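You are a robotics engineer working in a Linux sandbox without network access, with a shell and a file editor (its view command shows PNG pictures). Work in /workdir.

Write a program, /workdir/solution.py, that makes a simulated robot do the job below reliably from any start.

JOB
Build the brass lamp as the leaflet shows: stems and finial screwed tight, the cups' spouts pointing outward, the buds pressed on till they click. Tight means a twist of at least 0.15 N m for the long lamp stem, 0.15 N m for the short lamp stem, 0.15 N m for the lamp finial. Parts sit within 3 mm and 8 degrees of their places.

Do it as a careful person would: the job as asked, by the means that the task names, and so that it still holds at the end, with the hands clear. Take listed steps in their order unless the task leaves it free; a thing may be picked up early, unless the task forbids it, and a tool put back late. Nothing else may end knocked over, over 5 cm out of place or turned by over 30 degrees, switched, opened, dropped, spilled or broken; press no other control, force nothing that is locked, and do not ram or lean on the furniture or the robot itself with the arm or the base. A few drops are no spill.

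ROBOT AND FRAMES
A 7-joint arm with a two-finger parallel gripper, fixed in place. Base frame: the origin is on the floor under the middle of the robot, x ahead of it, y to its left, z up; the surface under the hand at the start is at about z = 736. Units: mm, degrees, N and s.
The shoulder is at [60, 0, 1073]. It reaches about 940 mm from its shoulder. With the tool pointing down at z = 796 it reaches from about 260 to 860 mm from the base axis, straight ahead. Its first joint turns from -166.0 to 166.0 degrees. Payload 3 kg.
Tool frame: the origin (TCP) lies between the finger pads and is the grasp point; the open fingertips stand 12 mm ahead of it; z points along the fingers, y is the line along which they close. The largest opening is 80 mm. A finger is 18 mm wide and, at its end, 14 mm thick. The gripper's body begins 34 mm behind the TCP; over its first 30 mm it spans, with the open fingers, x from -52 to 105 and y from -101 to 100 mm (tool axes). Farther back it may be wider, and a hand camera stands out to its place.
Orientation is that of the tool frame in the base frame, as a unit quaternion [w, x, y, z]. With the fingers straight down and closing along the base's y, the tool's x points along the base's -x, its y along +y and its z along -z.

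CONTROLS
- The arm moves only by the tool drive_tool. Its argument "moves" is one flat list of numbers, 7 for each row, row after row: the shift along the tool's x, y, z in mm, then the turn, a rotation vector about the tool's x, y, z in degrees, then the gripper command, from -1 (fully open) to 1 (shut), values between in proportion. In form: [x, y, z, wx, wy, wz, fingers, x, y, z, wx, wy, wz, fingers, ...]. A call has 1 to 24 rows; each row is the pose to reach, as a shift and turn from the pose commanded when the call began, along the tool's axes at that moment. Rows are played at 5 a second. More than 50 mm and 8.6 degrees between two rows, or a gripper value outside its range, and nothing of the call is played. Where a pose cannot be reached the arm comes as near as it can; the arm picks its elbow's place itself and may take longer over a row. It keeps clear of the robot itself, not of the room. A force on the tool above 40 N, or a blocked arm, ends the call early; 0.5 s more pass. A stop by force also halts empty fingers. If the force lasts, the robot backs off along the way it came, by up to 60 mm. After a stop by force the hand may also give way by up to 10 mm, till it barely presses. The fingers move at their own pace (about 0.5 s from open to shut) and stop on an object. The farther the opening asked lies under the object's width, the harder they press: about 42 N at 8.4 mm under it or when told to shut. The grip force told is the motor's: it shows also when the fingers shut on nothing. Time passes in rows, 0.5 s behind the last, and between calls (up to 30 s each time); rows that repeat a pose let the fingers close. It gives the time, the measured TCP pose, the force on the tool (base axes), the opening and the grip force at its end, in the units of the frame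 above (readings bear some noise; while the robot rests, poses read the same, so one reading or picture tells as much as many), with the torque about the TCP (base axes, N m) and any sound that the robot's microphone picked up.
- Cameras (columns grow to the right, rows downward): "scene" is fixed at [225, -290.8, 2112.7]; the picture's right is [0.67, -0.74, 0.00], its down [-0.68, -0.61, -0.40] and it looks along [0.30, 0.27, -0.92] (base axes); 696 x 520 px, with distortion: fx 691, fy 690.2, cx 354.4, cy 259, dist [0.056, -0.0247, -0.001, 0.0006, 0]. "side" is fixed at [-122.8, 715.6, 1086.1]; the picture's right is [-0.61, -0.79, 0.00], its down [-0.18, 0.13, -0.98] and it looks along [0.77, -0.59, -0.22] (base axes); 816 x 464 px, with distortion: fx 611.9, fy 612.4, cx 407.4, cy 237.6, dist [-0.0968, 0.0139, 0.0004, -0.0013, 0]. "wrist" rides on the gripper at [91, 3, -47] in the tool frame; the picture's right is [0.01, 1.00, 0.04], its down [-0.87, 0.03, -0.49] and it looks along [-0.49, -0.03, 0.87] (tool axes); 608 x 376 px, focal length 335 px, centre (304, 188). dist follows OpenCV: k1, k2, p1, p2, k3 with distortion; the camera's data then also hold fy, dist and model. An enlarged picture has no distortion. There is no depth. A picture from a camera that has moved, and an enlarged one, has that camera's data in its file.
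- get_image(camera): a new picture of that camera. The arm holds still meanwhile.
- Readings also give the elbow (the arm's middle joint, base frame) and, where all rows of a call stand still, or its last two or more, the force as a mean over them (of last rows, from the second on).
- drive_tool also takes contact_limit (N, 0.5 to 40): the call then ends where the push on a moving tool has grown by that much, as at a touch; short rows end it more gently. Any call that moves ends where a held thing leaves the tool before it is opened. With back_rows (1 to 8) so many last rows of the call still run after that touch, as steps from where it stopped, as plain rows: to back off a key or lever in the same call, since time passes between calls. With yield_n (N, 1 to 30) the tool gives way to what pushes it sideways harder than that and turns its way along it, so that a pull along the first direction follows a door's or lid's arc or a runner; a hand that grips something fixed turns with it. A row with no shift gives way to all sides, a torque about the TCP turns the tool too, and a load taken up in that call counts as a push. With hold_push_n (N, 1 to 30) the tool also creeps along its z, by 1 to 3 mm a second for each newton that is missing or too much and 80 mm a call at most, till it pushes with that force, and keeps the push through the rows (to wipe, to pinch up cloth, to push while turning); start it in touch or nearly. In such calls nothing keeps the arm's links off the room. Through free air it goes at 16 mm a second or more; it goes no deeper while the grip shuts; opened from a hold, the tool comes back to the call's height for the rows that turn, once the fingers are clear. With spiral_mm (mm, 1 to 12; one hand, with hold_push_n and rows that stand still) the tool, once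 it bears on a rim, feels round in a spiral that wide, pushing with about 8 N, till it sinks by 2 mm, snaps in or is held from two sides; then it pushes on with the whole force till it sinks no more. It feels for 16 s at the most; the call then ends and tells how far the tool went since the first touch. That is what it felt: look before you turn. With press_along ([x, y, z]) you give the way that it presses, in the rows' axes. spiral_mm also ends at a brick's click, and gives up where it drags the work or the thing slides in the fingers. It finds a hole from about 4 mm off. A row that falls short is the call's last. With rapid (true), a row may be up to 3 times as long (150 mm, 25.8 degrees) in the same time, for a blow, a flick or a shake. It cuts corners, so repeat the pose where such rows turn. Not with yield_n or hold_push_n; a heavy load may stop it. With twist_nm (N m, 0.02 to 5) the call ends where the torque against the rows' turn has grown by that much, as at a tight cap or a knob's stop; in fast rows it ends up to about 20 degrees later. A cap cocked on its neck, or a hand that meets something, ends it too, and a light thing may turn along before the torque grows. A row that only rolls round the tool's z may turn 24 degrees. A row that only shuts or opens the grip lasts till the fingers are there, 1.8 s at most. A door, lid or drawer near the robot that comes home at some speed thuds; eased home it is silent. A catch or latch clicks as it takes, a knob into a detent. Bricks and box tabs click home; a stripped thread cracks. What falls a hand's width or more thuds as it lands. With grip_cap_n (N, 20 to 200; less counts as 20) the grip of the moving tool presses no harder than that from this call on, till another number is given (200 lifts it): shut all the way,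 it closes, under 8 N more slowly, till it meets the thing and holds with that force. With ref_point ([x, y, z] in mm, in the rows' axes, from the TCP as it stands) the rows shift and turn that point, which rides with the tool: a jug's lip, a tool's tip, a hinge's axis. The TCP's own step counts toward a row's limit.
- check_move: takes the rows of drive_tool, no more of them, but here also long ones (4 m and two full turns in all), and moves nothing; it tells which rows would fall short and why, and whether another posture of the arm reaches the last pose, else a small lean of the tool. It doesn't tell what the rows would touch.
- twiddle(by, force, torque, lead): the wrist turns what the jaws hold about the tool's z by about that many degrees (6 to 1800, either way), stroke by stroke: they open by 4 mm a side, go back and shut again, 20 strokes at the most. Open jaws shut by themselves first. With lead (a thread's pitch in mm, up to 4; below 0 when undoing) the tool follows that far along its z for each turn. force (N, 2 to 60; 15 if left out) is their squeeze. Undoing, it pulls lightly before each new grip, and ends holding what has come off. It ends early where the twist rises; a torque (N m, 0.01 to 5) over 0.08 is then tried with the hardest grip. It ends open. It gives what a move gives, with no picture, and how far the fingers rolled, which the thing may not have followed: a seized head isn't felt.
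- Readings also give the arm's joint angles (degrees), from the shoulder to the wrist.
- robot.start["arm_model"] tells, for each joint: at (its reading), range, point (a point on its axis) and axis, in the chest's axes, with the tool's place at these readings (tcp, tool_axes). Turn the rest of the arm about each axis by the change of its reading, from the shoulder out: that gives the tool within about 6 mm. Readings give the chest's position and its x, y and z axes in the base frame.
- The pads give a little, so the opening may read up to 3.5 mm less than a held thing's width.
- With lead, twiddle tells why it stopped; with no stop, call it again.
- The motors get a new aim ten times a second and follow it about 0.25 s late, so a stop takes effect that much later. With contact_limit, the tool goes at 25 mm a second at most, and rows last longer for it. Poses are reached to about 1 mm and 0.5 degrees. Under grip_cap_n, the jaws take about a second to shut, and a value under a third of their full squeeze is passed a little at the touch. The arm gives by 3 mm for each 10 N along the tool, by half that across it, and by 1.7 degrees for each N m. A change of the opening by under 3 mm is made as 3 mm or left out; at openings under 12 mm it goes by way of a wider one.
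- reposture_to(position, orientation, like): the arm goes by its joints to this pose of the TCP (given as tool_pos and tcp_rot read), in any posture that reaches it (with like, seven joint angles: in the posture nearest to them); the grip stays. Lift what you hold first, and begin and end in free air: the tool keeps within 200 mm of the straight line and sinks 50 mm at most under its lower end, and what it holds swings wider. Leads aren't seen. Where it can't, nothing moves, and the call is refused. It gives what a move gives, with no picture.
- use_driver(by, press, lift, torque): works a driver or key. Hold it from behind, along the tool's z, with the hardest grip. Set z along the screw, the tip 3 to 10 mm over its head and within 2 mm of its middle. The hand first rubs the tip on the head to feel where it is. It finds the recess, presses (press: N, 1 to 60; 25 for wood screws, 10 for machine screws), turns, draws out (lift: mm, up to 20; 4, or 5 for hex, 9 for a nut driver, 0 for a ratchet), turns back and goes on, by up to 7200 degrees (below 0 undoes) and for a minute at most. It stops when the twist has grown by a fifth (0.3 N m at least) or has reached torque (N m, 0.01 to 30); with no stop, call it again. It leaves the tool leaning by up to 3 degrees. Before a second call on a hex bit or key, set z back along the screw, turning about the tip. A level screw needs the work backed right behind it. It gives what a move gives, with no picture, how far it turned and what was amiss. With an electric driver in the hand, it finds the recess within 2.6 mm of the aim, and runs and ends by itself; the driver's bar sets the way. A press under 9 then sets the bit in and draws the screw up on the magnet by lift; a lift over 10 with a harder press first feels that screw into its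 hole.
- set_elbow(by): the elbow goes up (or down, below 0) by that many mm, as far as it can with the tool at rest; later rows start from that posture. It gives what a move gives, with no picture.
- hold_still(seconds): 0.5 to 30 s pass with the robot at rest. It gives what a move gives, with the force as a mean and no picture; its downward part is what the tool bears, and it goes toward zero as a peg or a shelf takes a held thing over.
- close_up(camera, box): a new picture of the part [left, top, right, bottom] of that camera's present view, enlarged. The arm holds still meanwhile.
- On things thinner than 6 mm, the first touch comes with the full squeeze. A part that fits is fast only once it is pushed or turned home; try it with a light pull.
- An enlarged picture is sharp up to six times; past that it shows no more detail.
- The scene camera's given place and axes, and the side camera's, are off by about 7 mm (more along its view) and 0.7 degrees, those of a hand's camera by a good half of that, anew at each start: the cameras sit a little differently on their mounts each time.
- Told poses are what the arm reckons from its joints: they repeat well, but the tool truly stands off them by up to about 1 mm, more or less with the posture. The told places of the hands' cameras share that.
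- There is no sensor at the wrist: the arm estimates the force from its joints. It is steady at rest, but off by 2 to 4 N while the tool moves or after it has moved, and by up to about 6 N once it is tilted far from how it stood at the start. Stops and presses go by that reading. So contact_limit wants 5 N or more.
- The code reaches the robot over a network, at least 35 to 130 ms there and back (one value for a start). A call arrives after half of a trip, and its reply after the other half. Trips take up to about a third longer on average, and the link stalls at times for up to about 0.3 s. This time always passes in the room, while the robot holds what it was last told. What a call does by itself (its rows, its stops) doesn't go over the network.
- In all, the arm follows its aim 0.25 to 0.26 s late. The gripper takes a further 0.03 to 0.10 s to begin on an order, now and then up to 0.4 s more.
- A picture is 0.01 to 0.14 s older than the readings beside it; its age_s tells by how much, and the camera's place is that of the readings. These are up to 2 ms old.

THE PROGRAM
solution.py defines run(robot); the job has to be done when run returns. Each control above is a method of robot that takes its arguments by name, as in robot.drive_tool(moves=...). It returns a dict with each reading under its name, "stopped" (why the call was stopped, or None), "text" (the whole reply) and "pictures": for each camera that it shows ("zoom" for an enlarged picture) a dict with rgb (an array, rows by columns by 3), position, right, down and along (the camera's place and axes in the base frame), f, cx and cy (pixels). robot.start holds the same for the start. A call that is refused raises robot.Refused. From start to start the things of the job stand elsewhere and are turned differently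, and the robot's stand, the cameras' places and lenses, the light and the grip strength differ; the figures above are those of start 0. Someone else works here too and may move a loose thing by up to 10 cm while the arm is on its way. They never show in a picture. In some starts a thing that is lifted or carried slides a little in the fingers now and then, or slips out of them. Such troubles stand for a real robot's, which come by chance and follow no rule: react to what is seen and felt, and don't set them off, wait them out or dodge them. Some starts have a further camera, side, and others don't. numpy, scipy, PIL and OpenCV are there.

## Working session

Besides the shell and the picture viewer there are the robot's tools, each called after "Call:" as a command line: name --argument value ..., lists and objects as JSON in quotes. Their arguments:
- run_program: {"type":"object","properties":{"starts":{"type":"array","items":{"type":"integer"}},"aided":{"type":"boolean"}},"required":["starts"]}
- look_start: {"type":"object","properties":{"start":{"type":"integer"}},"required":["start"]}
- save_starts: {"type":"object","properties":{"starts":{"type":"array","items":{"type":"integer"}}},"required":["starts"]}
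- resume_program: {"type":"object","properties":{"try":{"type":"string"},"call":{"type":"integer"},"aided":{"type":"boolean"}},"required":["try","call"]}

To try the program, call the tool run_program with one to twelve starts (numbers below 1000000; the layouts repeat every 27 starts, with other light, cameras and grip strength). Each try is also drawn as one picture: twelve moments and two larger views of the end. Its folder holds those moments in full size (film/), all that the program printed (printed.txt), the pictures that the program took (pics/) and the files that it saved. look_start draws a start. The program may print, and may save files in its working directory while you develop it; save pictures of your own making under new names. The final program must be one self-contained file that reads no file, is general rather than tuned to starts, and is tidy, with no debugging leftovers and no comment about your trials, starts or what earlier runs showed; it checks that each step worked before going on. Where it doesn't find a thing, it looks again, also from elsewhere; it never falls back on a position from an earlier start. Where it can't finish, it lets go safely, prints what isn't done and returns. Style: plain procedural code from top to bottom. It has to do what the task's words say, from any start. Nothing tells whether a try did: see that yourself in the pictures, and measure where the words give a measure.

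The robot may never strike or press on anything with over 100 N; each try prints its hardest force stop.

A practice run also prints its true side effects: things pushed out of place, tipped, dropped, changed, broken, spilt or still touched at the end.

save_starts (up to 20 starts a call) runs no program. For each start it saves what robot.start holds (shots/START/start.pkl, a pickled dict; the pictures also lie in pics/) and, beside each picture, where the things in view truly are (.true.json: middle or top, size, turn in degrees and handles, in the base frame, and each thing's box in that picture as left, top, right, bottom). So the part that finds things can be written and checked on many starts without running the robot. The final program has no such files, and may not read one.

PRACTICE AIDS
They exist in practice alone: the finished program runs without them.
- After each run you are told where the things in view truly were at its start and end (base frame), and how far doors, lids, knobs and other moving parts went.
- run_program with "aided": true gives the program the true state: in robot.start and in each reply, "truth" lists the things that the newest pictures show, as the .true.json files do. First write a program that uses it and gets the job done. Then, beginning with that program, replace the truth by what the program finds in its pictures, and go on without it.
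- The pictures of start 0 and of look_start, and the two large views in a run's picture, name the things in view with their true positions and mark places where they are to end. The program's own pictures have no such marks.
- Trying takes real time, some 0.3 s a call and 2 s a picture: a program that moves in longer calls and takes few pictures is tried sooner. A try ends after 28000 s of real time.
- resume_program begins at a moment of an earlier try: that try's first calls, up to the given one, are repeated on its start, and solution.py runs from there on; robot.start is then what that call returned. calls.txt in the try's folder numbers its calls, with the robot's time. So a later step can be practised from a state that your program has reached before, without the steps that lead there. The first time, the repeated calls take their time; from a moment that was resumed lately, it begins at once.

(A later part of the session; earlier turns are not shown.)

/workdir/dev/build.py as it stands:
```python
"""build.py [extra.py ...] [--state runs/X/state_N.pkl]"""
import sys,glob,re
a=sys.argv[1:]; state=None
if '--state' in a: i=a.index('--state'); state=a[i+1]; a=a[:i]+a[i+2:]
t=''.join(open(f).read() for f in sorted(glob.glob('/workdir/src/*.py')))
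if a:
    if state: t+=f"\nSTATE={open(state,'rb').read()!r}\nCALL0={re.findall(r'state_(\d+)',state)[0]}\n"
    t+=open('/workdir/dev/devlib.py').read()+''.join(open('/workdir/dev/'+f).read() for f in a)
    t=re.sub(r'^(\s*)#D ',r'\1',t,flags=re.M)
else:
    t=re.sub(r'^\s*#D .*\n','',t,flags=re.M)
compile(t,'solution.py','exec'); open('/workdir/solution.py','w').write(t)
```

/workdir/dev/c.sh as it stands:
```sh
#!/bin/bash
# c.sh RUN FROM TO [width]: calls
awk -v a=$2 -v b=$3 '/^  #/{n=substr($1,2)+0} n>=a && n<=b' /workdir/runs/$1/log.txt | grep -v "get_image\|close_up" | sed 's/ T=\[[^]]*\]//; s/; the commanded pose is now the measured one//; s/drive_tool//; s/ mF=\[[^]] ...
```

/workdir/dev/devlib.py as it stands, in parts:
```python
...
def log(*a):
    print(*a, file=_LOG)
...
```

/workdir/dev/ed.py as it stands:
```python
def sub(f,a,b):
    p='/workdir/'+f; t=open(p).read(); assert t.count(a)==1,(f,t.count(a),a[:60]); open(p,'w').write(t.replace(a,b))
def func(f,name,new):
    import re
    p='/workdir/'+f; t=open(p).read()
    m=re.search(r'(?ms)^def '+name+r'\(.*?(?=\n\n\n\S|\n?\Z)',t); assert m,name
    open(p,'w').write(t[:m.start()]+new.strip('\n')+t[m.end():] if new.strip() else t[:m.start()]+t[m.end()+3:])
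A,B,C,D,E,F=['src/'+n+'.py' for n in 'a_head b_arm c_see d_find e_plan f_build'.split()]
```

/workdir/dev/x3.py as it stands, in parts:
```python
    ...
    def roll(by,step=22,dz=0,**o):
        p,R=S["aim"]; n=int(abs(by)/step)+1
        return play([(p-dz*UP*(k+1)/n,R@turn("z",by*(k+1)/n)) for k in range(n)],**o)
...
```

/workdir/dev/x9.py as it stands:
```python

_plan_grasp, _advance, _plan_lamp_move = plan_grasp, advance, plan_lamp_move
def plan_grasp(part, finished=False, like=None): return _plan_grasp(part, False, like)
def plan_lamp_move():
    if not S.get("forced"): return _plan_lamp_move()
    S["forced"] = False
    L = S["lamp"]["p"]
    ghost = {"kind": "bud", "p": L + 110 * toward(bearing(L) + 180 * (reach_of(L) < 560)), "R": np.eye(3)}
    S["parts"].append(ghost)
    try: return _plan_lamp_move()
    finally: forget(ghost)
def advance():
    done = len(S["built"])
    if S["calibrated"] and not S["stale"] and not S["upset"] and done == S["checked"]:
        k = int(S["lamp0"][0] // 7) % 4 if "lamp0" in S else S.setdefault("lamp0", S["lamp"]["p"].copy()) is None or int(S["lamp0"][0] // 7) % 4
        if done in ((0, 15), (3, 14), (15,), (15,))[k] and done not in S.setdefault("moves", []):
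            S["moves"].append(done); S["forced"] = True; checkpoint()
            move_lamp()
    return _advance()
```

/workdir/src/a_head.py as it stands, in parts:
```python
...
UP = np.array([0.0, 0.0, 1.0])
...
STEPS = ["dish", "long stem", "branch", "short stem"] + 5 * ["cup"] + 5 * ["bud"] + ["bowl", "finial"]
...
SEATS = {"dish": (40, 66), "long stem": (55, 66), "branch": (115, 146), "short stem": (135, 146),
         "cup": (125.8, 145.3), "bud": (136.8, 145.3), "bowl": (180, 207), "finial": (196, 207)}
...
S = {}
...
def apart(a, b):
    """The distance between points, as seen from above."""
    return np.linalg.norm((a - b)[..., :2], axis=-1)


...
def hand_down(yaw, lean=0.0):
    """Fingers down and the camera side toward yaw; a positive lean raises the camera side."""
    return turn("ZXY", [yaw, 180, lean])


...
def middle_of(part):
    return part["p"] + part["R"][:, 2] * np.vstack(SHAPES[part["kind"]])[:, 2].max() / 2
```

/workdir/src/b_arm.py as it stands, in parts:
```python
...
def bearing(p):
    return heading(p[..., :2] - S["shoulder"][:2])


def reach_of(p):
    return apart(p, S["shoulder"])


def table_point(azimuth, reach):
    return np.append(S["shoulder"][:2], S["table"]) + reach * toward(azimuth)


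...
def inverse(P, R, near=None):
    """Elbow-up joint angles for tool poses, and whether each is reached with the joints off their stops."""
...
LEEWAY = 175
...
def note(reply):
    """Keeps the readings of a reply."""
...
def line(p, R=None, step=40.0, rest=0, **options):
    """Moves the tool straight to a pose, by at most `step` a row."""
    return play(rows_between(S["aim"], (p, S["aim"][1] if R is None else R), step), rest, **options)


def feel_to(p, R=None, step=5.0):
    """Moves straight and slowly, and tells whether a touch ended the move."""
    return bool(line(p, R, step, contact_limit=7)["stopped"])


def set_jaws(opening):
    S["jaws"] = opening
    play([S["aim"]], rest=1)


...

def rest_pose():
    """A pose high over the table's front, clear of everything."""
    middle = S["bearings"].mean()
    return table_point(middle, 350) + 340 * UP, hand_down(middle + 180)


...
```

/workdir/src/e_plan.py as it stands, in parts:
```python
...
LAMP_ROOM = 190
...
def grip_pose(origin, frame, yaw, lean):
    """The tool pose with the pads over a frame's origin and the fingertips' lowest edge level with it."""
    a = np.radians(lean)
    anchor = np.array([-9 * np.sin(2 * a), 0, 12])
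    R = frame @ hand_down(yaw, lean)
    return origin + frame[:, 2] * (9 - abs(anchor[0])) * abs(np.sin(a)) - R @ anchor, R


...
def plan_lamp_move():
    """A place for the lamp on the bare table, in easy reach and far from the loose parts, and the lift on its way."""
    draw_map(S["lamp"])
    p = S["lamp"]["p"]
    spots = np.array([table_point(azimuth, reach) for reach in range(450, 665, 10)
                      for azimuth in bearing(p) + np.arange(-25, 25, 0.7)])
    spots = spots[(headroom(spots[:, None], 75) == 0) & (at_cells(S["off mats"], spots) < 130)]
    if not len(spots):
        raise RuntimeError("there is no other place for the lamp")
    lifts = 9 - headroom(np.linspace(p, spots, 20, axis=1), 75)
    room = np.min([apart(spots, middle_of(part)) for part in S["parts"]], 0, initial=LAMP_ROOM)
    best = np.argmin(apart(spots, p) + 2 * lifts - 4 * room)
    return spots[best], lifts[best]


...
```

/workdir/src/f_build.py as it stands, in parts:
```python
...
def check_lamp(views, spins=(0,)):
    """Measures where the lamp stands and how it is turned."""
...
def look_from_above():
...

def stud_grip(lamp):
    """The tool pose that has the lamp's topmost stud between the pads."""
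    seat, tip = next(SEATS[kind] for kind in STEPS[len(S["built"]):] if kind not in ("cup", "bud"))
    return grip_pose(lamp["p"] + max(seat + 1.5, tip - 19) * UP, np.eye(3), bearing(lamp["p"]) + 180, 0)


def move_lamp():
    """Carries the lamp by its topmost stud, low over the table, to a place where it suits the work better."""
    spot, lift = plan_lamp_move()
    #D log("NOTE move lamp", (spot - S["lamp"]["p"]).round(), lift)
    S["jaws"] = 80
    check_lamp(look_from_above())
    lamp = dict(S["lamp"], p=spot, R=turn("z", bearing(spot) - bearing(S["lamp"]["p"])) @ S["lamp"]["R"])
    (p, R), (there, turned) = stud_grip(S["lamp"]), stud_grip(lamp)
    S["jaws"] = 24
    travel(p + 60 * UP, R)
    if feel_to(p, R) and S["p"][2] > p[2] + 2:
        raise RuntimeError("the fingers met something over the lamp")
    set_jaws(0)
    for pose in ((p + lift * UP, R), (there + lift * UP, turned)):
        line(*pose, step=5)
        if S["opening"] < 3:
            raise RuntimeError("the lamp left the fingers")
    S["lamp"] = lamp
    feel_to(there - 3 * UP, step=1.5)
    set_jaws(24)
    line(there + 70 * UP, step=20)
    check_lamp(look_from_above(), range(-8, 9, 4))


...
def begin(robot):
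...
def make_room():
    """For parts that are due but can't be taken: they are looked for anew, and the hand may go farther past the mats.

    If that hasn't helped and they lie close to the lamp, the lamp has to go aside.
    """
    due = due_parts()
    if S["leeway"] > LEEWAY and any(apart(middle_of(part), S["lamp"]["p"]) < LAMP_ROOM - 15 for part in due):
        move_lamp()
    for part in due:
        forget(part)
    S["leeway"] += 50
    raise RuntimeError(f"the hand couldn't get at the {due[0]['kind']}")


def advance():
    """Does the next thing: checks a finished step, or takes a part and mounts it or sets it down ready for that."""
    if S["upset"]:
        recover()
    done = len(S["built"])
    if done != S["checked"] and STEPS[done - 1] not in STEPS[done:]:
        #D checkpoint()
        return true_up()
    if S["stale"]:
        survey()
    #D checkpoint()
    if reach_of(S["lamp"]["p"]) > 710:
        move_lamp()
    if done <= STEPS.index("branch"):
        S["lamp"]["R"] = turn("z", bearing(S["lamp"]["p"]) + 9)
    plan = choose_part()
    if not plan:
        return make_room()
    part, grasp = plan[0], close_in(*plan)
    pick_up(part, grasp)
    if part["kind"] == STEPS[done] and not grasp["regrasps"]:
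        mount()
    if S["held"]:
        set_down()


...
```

```bash
cd /workdir && python3 dev/seq.py 029_start169 | cut -c1-300; dev/c.sh 029_start169 126 146 330 | head -30
```

```text
029_start169 | 88 dish ON | 115 long/90 r1 L26 {unwind [-60. 30. 72. 146. -98. 22. 104.]} <<120 it found no way there; nothing moved >> {unwind [-96. 43. 121. 146. -61. 47. 72.]} <<121 it found no way there; nothing moved >> {unwind [-96. 44. 122. 146. -61. 47. 72.]} <<122 it found no way there; not
  #126  n=1 to=[0.6,-0.9,-0.4,0.0,0.0,0.0,1.0] -> t=183.7 p=[496.6,176.9,1076.1] F=[-0.8,0.5,-1.6] op=29.0 gf=23.9 q=[-96,44,122,146,-61,47,72]
   REFUSED reposture_to {'position': [408.4940216113405, 33.490382283228804, 1075.3], 'orientation': [-2.93292990950274e-18, -0.047898380358234884, 0.9988522138730324, 6.116205832704282e-17], 'like': [5.494150025876718, -36.01039697055281, -0.015341022261424397, 152.1391142933288, -0.01435832758530174, 63.87242982357847, 0.00748
MISHAP it found no way there; nothing moved ['advance', 'recover', 'relocate_lamp', 'go_and_look', 'way_to', 'unwind', 'call', 'call', '_answer']
NOTE unwind [-97.  44. 122. 147. -61.  48.  72.]
  #127  n=1 to=[0.4,-0.4,-0.3,0.0,0.0,0.0,1.0] -> t=184.6 p=[495.8,176.2,1075.4] F=[-0.9,0.7,-1.4] op=29.0 gf=23.2 q=[-96,44,122,146,-61,47,72]
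   REFUSED reposture_to {'position': [408.4940216113405, 33.490382283228804, 1075.3], 'orientation': [-2.93292990950274e-18, -0.047898380358234884, 0.9988522138730324, 6.116205832704282e-17], 'like': [5.494150025876718, -36.01039697055281, -0.015341022261424397, 152.1391142933288, -0.01435832758530174, 63.87242982357847, 0.00748
MISHAP it found no way there; nothing moved ['advance', 'recover', 'relocate_lamp', 'go_and_look', 'way_to', 'unwind', 'call', 'call', '_answer']
NOTE unwind [-97.  44. 122. 147. -61.  48.  72.]
  #128  n=1 to=[0.6,-0.8,-0.4,0.0,0.0,0.0,1.0] -> t=185.5 p=[495.3,175.7,1075.7] F=[-1.0,1.0,-0.9] op=29.0 gf=23.4 q=[-96,44,122,146,-61,47,72]
   REFUSED reposture_to {'position': [408.4940216113405, 33.490382283228804, 1075.3], 'orientation': [-2.93292990950274e-18, -0.047898380358234884, 0.9988522138730324, 6.116205832704282e-17], 'like': [5.494150025876718, -36.01039697055281, -0.015341022261424397, 152.1391142933288, -0.01435832758530174, 63.87242982357847, 0.00748
MISHAP it found no way there; nothing moved ['advance', 'recover', 'relocate_lamp', 'go_and_look', 'way_to', 'unwind', 'call', 'call', '_answer']
NOTE unwind [-97.  45. 122. 147. -61.  48.  72.]
  #129  n=1 to=[0.4,-0.5,-0.3,0.0,0.0,0.0,1.0] -> t=186.4 p=[494.4,175.0,1076.1] F=[-0.1,0.3,-1.1] op=29.0 gf=23.6 q=[-97,44,122,147,-61,47,72]
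   REFUSED reposture_to {'position': [408.4940216113405, 33.490382283228804, 1075.3], 'orientation': [-2.93292990950274e-18, -0.047898380358234884, 0.9988522138730324, 6.116205832704282e-17], 'like': [5.494150025876718, -36.01039697055281, -0.015341022261424397, 152.1391142933288, -0.01435832758530174, 63.87242982357847, 0.00748
MISHAP it found no way there; nothing moved ['advance', 'recover', 'relocate_lamp', 'go_and_look', 'way_to', 'unwind', 'call', 'call', '_answer']
NOTE unwind [-97.  45. 122. 147. -61.  48.  72.]
  #130  n=1 to=[0.7,-0.8,-0.5,0.0,0.0,0.0,1.0] -> t=187.3 p=[493.8,174.2,1076.1] F=[-0.8,0.6,-1.1] op=29.0 gf=23.3 q=[-97,45,122,147,-61,47,72]
   REFUSED reposture_to {'position': [408.4940216113405, 33.490382283228804, 1075.3], 'orientation': [-2.93292990950274e-18, -0.047898380358234884, 0.9988522138730324, 6.116205832704282e-17], 'like': [5.494150025876718, -36.01039697055281, -0.015341022261424397, 152.1391142933288, -0.01435832758530174, 63.87242982357847, 0.00748
MISHAP it found no way there; nothing moved ['advance', 'recover', 'relocate_lamp', 'go_and_look', 'way_to', 'unwind', 'call', 'call', '_answer']
NOTE unwind [-97.  45. 123. 147. -61.  48.  72.]
  #131  n=1 to=[0.4,-0.8,-0.3,0.0,0.0,0.0,1.0] -> t=188.2 p=[493.0,173.8,1075.2] F=[-0.2,1.2,-1.5] op=29.0 gf=23.6 q=[-97,45,122,147,-61,47,72]
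   REFUSED reposture_to {'position': [408.4940216113405, 33.490382283228804, 1075.3], 'orientation': [-2.93292990950274e-18, -0.047898380358234884, 0.9988522138730324, 6.116205832704282e-17], 'like': [5.494150025876718, -36.01039697055281, -0.015341022261424397, 152.1391142933288, -0.01435832758530174, 63.87242982357847, 0.00748
MISHAP it found no way there; nothing moved ['advance', 'recover', 'relocate_lamp', 'go_and_look', 'way_to', 'unwind', 'call', 'call', '_answer']
NOTE unwind [-97.  45. 123. 147. -61.  48.  72.]
  #132  n=1 to=[0.7,-0.5,-0.4,0.0,0.0,0.0,1.0] -> t=189.1 p=[492.5,173.3,1075.6] F=[-1.3,0.6,-1.2] op=29.0 gf=24.1 q=[-97,45,122,147,-61,47,72]
   REFUSED reposture_to {'position': [408.4940216113405, 33.490382283228804, 1075.3], 'orientation': [-2.93292990950274e-18, -0.047898380358234884, 0.9988522138730324, 6.116205832704282e-17], 'like': [5.494150025876718, -36.01039697055281, -0.015341022261424397, 152.1391142933288, -0.01435832758530174, 63.87242982357847, 0.00748
```

```bash
cd /workdir && dev/c.sh 029_start169 101 121 230 | grep -v "REFUSED\|MISHAP"; echo; grep -h -A3 "NOTE unwind" runs/02[0-8]_*/log.txt | grep "NOTE\|reposture" | sed -E 's/position=.*-> //; s/ T=\[[^]]*\]//' | cut -c1-200; python3 - <<'E'
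import re,glob,numpy as np
Q=[]
for f in glob.glob('/workdir/runs/02[4-9]_*/log.txt'):
    q=np.array([list(map(int,m.split(','))) for m in re.findall(r' q=\[([-\d,]+)\]',open(f).read())])
    if len(q): k=np.abs(q[:,2]).argmax(); Q.append((abs(q[k,2]),f[-21:-8],q[k].tolist(),(np.abs(q[:,2])>55).sum()))
for x in sorted(Q)[::-1][:14]: print(*x)
E
```

```text
  #101  contact_limit=7 n=17 to=[0.4,0.1,34.0,0.1,0.0,0.0,1.0] -> stopped=stopped in row 17: TOUCH the tool got t=140.7 p=[595.4,55.0,794.2] F=[-0.8,0.3,1.6] op=21.6 gf=23.7 q=[1,27,4,128,-5,24,8]
SLIP ON dish 0.6 [-0.27 -0.85 -0.57]
  #102  n=2 to=[0.0,0.0,0.0,0.0,0.0,0.0,0.1] -> t=141.9 p=[595.4,55.0,794.1] F=[0.1,0.3,0.7] op=35.5 gf=0.2 q=[1,27,4,128,-5,24,8]
  #103  n=4 to=[0.0,-0.1,-70.0,0.0,0.0,0.0,0.1] -> t=143.3 p=[594.7,56.2,864.8] F=[0.1,1.3,0.0] op=35.5 gf=0.1 q=[0,17,5,129,-3,32,7]
CHECKPOINT 103 built 1 cpu 17
  #104  n=15 to=[-14.4,-31.1,-83.8,-18.8,24.4,73.6,-1.0] -> t=147.2 p=[609.4,25.4,948.5] F=[-1.7,-0.2,0.2] op=79.9 gf=0.0 q=[-6,15,1,117,29,61,51]
  #106  n=15 to=[37.3,-14.4,16.3,27.5,-14.1,-75.4,-1.0] -> t=150.9 p=[584.7,60.3,951.3] F=[-1.7,-1.0,0.4] op=79.9 gf=0.1 q=[0,11,7,120,-1,59,2]
  #108  n=16 to=[-8.8,29.0,1.6,29.2,13.8,-80.2,-1.0] -> t=154.8 p=[589.6,90.2,948.4] F=[-0.8,-2.2,-1.4] op=79.9 gf=0.1 q=[4,12,12,121,-35,60,-51]
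LAMP [595.35  55.77 735.4 ] [-0.58 -0.23  0.07] turn 0.0 score 0.97
CHECKPOINT 109 built 1 cpu 17
  #110  n=20 to=[-158.5,81.6,-21.4,-11.7,-47.4,99.9,-0.5] -> t=164.2 p=[505.9,238.3,891.1] F=[-1.6,0.3,1.2] op=60.0 gf=0.2 q=[19,9,0,143,-68,2,95]
  #112  n=2 to=[-0.2,-60.0,-0.0,-0.0,0.0,0.0,-0.5] -> t=165.2 p=[500.7,179.4,881.0] F=[-0.1,1.9,0.4] op=60.0 gf=0.1 q=[18,9,-7,144,-87,-3,106]
  #114  n=3 to=[6.2,-2.6,63.4,0.0,0.0,0.0,-0.5] -> t=166.8 p=[521.7,185.0,820.7] F=[-0.8,1.1,0.7] op=60.0 gf=0.0 q=[-31,29,43,136,-109,15,118]
PICK long stem [574.54 191.37 757.87] tilt 90 score 0.95 {'p': array([546.8, 193.1, 763.4]), 'width': 29.6, 'regrasps': 1, 'cost': 145.25360616410717, 'jaws': 41.6} 25.90761166033539
  #116  n=2 to=[1.5,0.2,13.3,-0.1,0.0,-0.2,-0.0] -> t=168.3 p=[526.2,187.2,808.6] F=[-2.1,0.1,0.3] op=42.0 gf=0.1 q=[-32,33,44,135,-111,17,118]
  #117  contact_limit=7 n=11 to=[0.1,-0.0,50.0,-0.0,-0.0,-0.1,-0.0] -> t=171.1 p=[546.9,193.4,763.9] F=[-1.8,0.4,1.0] op=42.0 gf=0.1 q=[-39,50,51,130,-117,29,113]
  #118  n=2 to=[0.0,0.0,0.0,0.0,0.0,0.0,1.0] -> t=172.2 p=[546.9,193.3,763.5] F=[-1.8,-0.1,0.4] op=29.3 gf=24.1 q=[-39,50,51,130,-117,29,112]
  #119  n=7 to=[-5.9,2.3,-123.4,-0.1,-0.0,-0.1,1.0] -> t=174.2 p=[500.4,179.6,877.6] F=[-0.9,0.7,-1.9] op=29.3 gf=24.3 q=[-60,29,72,145,-98,22,103]
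NOTE unwind [-60.  30.  72. 146. -98.  22. 104.]
  #120  n=5 to=[-79.3,34.0,-178.1,0.0,0.0,0.0,1.0] -> t=177.6 p=[501.0,180.2,1074.0] F=[-1.0,1.5,-1.2] op=29.0 gf=23.3 q=[-95,43,121,145,-60,46,72]
NOTE unwind [-96.  43. 121. 146. -61.  47.  72.]
  #121  n=1 to=[-0.5,0.5,-0.2,0.0,0.0,0.0,1.0] -> t=179.2 p=[499.7,179.8,1075.5] F=[0.2,1.6,-1.7] op=29.0 gf=23.7 q=[-95,43,121,146,-60,47,72]
NOTE unwind [-96.  44. 122. 146. -61.  47.  72.]

NOTE unwind [ 32. -26. -75. 137. -31.  54. -22.]
  #2 reposture_to t=3.8 p=[409.8,-19.3,1080.1] F=[1.9,-1.5,0.2] op=80.0 gf=0.1 q=[-3,-36,0,151,0,64,0]
122 /029_start169 [-96, 44, 122, 146, -61, 47, 72] 14
73 /029_start167 [88, 21, -73, 126, 26, 50, 118] 2
68 /028_start159 [65, 22, -68, 124, 28, 50, 118] 2
67 /028_start156 [-28, 26, 67, 143, 7, 31, -106] 1
67 /026_start150 [80, 19, -67, 133, 28, 42, 118] 1
67 /024_start133 [-103, 3, 67, 151, 60, 30, -126] 3
65 /026_start144 [139, 15, -65, 146, -47, 13, 79] 4
63 /024_start140 [-87, -1, 63, 156, 75, 30, -133] 3
62 /028_start169 [21, 44, -62, 132, -43, -29, -104] 1
62 /024_start136 [68, 23, -62, 127, 30, 45, 118] 3
62 /024_start132 [25, -31, -62, 130, -30, 68, -21] 1
60 /028_start171 [-3, 45, 60, 137, -22, 18, -70] 1
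59 /024_start138 [16, 33, 59, 140, 37, 11, -108] 1
58 /029_start171 [1, 42, 58, 129, -12, 35, -117] 1
```

```bash
cd /workdir/dev && cat > e13.py <<'E'
from ed import *
func(B,'rest_pose','''
def rest_pose(reach=350):
    """A pose high over the table, clear of everything."""
    middle = S["bearings"].mean()
    return table_point(middle, reach) + 340 * UP, hand_down(middle + 180)
''')
func(B,'unwind','''
def wound_up():
    return abs(S["q"][2]) > 70 or abs(S["q"][4]) > 140 or np.abs(S["arm"]["range"].T - S["q"]).min() < 1.5


def unwind():
    """Brings the arm back into its usual posture if it has swung over or run onto a joint's stop."""
    if wound_up():
        #D log("NOTE unwind", S["q"].round())
        note(S["robot"].set_elbow(by=300))
    if not wound_up():
        return
    with suppress(RuntimeError):
        line(np.append(S["p"][:2], S["table"] + 340))
    for reach in (490, 350, 600):
        p, R = rest_pose(reach)
        quaternion, q = np.roll(Rotation.from_matrix(R).as_quat(), 1), inverse(p, R)[0][0]
        with suppress(S["robot"].Refused):
            note(S["robot"].reposture_to(position=p.tolist(), orientation=quaternion.tolist(), like=q.tolist()))
            return
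''')
func(F,'stud_grip','''
def free_stud():
    """The heights of the root and the tip of what stands free of the lamp's topmost stud."""
    return next(SEATS[kind] for kind in STEPS[len(S["built"]):] if kind not in ("cup", "bud"))


def portable():
    """Whether enough of that stud stands free for the pads to bear the lamp's weight."""
    return np.ptp(free_stud()) > 25


def stud_grip(lamp):
    return grip_pose(lamp["p"] + (free_stud()[1] - 22) * UP, np.eye(3), bearing(lamp["p"]) + 180, 0)
''')
sub(F,'''    for pose in ((p + lift * UP, R), (there + lift * UP, turned)):
        line(*pose, step=5)
        if S["opening"] < 3:
            raise RuntimeError("the lamp left the fingers")
    S["lamp"] = lamp
    feel_to(there - 3 * UP, step=1.5)
    set_jaws(24)
    line(there + 70 * UP, step=20)
    check_lamp(look_from_above(), range(-8, 9, 4))
''','''    S["checked"] = 0
    weight = -line(p + lift * UP, R, step=3, rest=6)["ft_force"][2]
    if weight < 12 or feel_to(there + lift * UP, turned):
        feel_to(np.append(S["p"][:2], p[2]), step=2)
        raise RuntimeError("the lamp didn't come along")
    S["lamp"] = lamp
    feel_to(there - 3 * UP, step=1.5)
    set_jaws(24)
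    line(there + 70 * UP, step=20)
    check_lamp(look_from_above(), range(-8, 9, 4))
''')
sub(E,'lifts = 9 - headroom','lifts = 18 - headroom')
sub(F,'''    if S["leeway"] > LEEWAY and any(apart(middle_of(part), S["lamp"]["p"]) < LAMP_ROOM - 15 for part in due):
''','''    shut_in = any(apart(middle_of(part), S["lamp"]["p"]) < LAMP_ROOM - 15 for part in due)
    if shut_in and S["leeway"] > LEEWAY and portable():
''')
sub(F,'''    if reach_of(S["lamp"]["p"]) > 710:
        move_lamp()''','''    if reach_of(S["lamp"]["p"]) > 710 and portable():
        return move_lamp()''')
E
python3 e13.py; cat > x10.py <<'E'

def run(robot):
    begin(robot)
    S["jaws"] = 0
    log("START", S["q"])
    unwind()
    log("END", S["q"])
    print(S["q"])
E
cd .. && python3 dev/build.py x10.py --state runs/029_start169/state_109.pkl
```

```text
(no output)
```

Call:
resume_program --try "029_start169" --call 119

```text
start 169: the program ran to its end; ended at 177 s after 1 calls; force stops 0; side effects: lamp lower is still touched; picture: runs/030_start169/film.png
truly, at the start (base frame, mm): lamp foot middle [595.0, 57.0, 768.0], turned 8.0 degrees; round drip dish middle [800.0, -107.0, 751.0], turned 97.0 degrees; five-armed lamp branch middle [602.0, 449.0, 758.0], turned 89.0 degrees; five-lipped oil bowl middle [870.0, -299.0, 751.0], turned 21.0 degrees; spouted oil cup middle [548.0, -134.0, 747.0], turned -72.0 degrees; spouted oil cup middle [570.0, -367.0, 742.0], turned 31.0 degrees; spouted oil cup middle [570.0, -253.0, 750.0], turned -155.0 degrees; spouted oil cup middle [667.0, -130.0, 750.0], turned -106.0 degrees; spouted oil cup middle [669.0, -382.0, 742.0], turned -126.0 degrees; long lamp stem middle [528.0, 196.0, 758.0], turned 174.0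 degrees; short lamp stem middle [635.0, 251.0, 779.0], turned 101.0 degrees; lamp finial middle [674.0, 219.0, 757.0], turned -22.0 degrees; lamp bud middle [722.0, -85.0, 754.0], turned 97.0 degrees; lamp bud middle [608.0, -65.0, 751.0], turned 84.0 degrees; lamp bud middle [531.0, -84.0, 742.0], turned -77.0 degrees; lamp bud middle [740.0, -234.0, 754.0], turned 97.0 degrees
truly, at the end (base frame, mm): lamp foot middle [595.0, 57.0, 768.0], turned 8.0 degrees; round drip dish middle [595.0, 57.0, 783.0], turned 98.0 degrees; five-armed lamp branch middle [602.0, 449.0, 758.0], turned 89.0 degrees; five-lipped oil bowl middle [870.0, -299.0, 751.0], turned 21.0 degrees; spouted oil cup middle [548.0, -134.0, 747.0], turned -72.0 degrees; spouted oil cup middle [570.0, -367.0, 742.0], turned 31.0 degrees; spouted oil cup middle [570.0, -253.0, 750.0], turned -155.0 degrees; spouted oil cup middle [667.0, -130.0, 750.0], turned -106.0 degrees; spouted oil cup middle [669.0, -382.0, 742.0], turned -126.0 degrees; long lamp stem middle [482.0, 184.0, 871.0], turned 151.0 degrees; short lamp stem middle [635.0, 251.0, 779.0], turned 101.0 degrees; lamp finial middle [674.0, 219.0, 757.0], turned -22.0 degrees; lamp bud middle [722.0, -85.0, 754.0], turned 97.0 degrees; lamp bud middle [609.0, -63.0, 750.0], turned 34.0 degrees; lamp bud middle [531.0, -84.0, 742.0], turned -77.0 degrees; lamp bud middle [740.0, -234.0, 754.0], turned 97.0 degrees
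[  0.3  10.1  10.3 144.2 -91.1  -0.7 108.9]
```

Call:
resume_program --try "029_start169" --call 120

```text
start 169: the program ran to its end; ended at 185 s after 5 calls; force stops 0; side effects: lamp lower is still touched; picture: runs/031_start169/film.png
truly, at the start (base frame, mm): lamp foot middle [595.0, 57.0, 768.0], turned 8.0 degrees; round drip dish middle [800.0, -107.0, 751.0], turned 97.0 degrees; five-armed lamp branch middle [602.0, 449.0, 758.0], turned 89.0 degrees; five-lipped oil bowl middle [870.0, -299.0, 751.0], turned 21.0 degrees; spouted oil cup middle [548.0, -134.0, 747.0], turned -72.0 degrees; spouted oil cup middle [570.0, -367.0, 742.0], turned 31.0 degrees; spouted oil cup middle [570.0, -253.0, 750.0], turned -155.0 degrees; spouted oil cup middle [667.0, -130.0, 750.0], turned -106.0 degrees; spouted oil cup middle [669.0, -382.0, 742.0], turned -126.0 degrees; long lamp stem middle [528.0, 196.0, 758.0], turned 174.0 degrees; short lamp stem middle [635.0, 251.0, 779.0], turned 101.0 degrees; lamp finial middle [674.0, 219.0, 757.0], turned -22.0 degrees; lamp bud middle [722.0, -85.0, 754.0], turned 97.0 degrees; lamp bud middle [608.0, -65.0, 751.0], turned 84.0 degrees; lamp bud middle [531.0, -84.0, 742.0], turned -77.0 degrees; lamp bud middle [740.0, -234.0, 754.0], turned 97.0 degrees
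truly, at the end (base frame, mm): lamp foot middle [595.0, 57.0, 768.0], turned 8.0 degrees; round drip dish middle [595.0, 57.0, 783.0], turned 98.0 degrees; five-armed lamp branch middle [602.0, 449.0, 758.0], turned 89.0 degrees; five-lipped oil bowl middle [870.0, -299.0, 751.0], turned 21.0 degrees; spouted oil cup middle [548.0, -134.0, 747.0], turned -72.0 degrees; spouted oil cup middle [570.0, -367.0, 742.0], turned 31.0 degrees; spouted oil cup middle [570.0, -253.0, 750.0], turned -155.0 degrees; spouted oil cup middle [667.0, -130.0, 750.0], turned -106.0 degrees; spouted oil cup middle [669.0, -382.0, 742.0], turned -126.0 degrees; long lamp stem middle [638.0, 57.0, 1077.0], turned 30.0 degrees; short lamp stem middle [635.0, 251.0, 779.0], turned 101.0 degrees; lamp finial middle [674.0, 219.0, 757.0], turned -22.0 degrees; lamp bud middle [722.0, -85.0, 754.0], turned 97.0 degrees; lamp bud middle [609.0, -63.0, 750.0], turned 34.0 degrees; lamp bud middle [531.0, -84.0, 742.0], turned -77.0 degrees; lamp bud middle [740.0, -234.0, 754.0], turned 97.0 degrees
[  4.6   8.6   1.  106.9  -0.2  64.2   0.2]
```

```bash
cd /workdir && for r in runs/030_* runs/031_*; do sed -E 's/position=.*-> //; s/ T=\[[^]]*\]//; s/\{.position.*\}//' $r/log.txt | cut -c1-240; done
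```

```text
START [-60.3  29.6  72.1 145.5 -98.2  22.5 103.6]
NOTE unwind [-60.  30.  72. 146. -98.  22. 104.]
  #110 set_elbow by=300 -> t=176.5 p=[500.5,180.2,877.4] F=[-1.1,1.5,-1.4] op=29.3 gf=24.1 q=[0,10,10,144,-91,0,108] out of reach,approached as far as the arm can=row 1
END [  0.3  10.1  10.3 144.2 -91.1  -0.7 108.9]
START [-95.8  43.5 121.5 146.1 -60.9  47.1  72.3]
NOTE unwind [-96.  44. 122. 146. -61.  47.  72.]
  #110 set_elbow by=300 -> t=178.6 p=[499.9,179.8,1074.8] F=[-1.7,0.2,-2.0] op=29.3 gf=24.1 q=[-128,25,149,149,-31,30,52] out of reach,approached as far as the arm can=row 1
  #111 drive_tool n=1 to=[-0.2,0.1,-0.4,0.0,0.0,0.0,1.0] -> t=179.4 p=[499.8,179.8,1075.1] F=[-1.7,0.1,-2.1] op=29.3 gf=24.1 q=[-128,25,149,149,-31,30,52]
   REFUSED reposture_to  it found no way there; nothing moved
   REFUSED reposture_to  it found no way there; nothing moved
  #112 reposture_to t=184.5 p=[657.1,57.7,1075.4] F=[-1.6,1.2,-3.3] op=29.3 gf=24.6 q=[4,8,1,106,0,64,0]
END [  4.6   8.6   1.  106.9  -0.2  64.2   0.2]
```

```bash
cd /workdir/dev && python3 - <<'E'
from ed import *
sub(B,'for reach in (490, 350, 600):','for reach in (600, 350, 490):')
sub('dev/x9.py','((0, 15), (3, 14), (15,), (15,))[k]','((0, 14), (2, 14), (0, 9), (4, 14))[k]')
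E
cd .. && python3 dev/build.py x9.py
```

```text
(no output)
```

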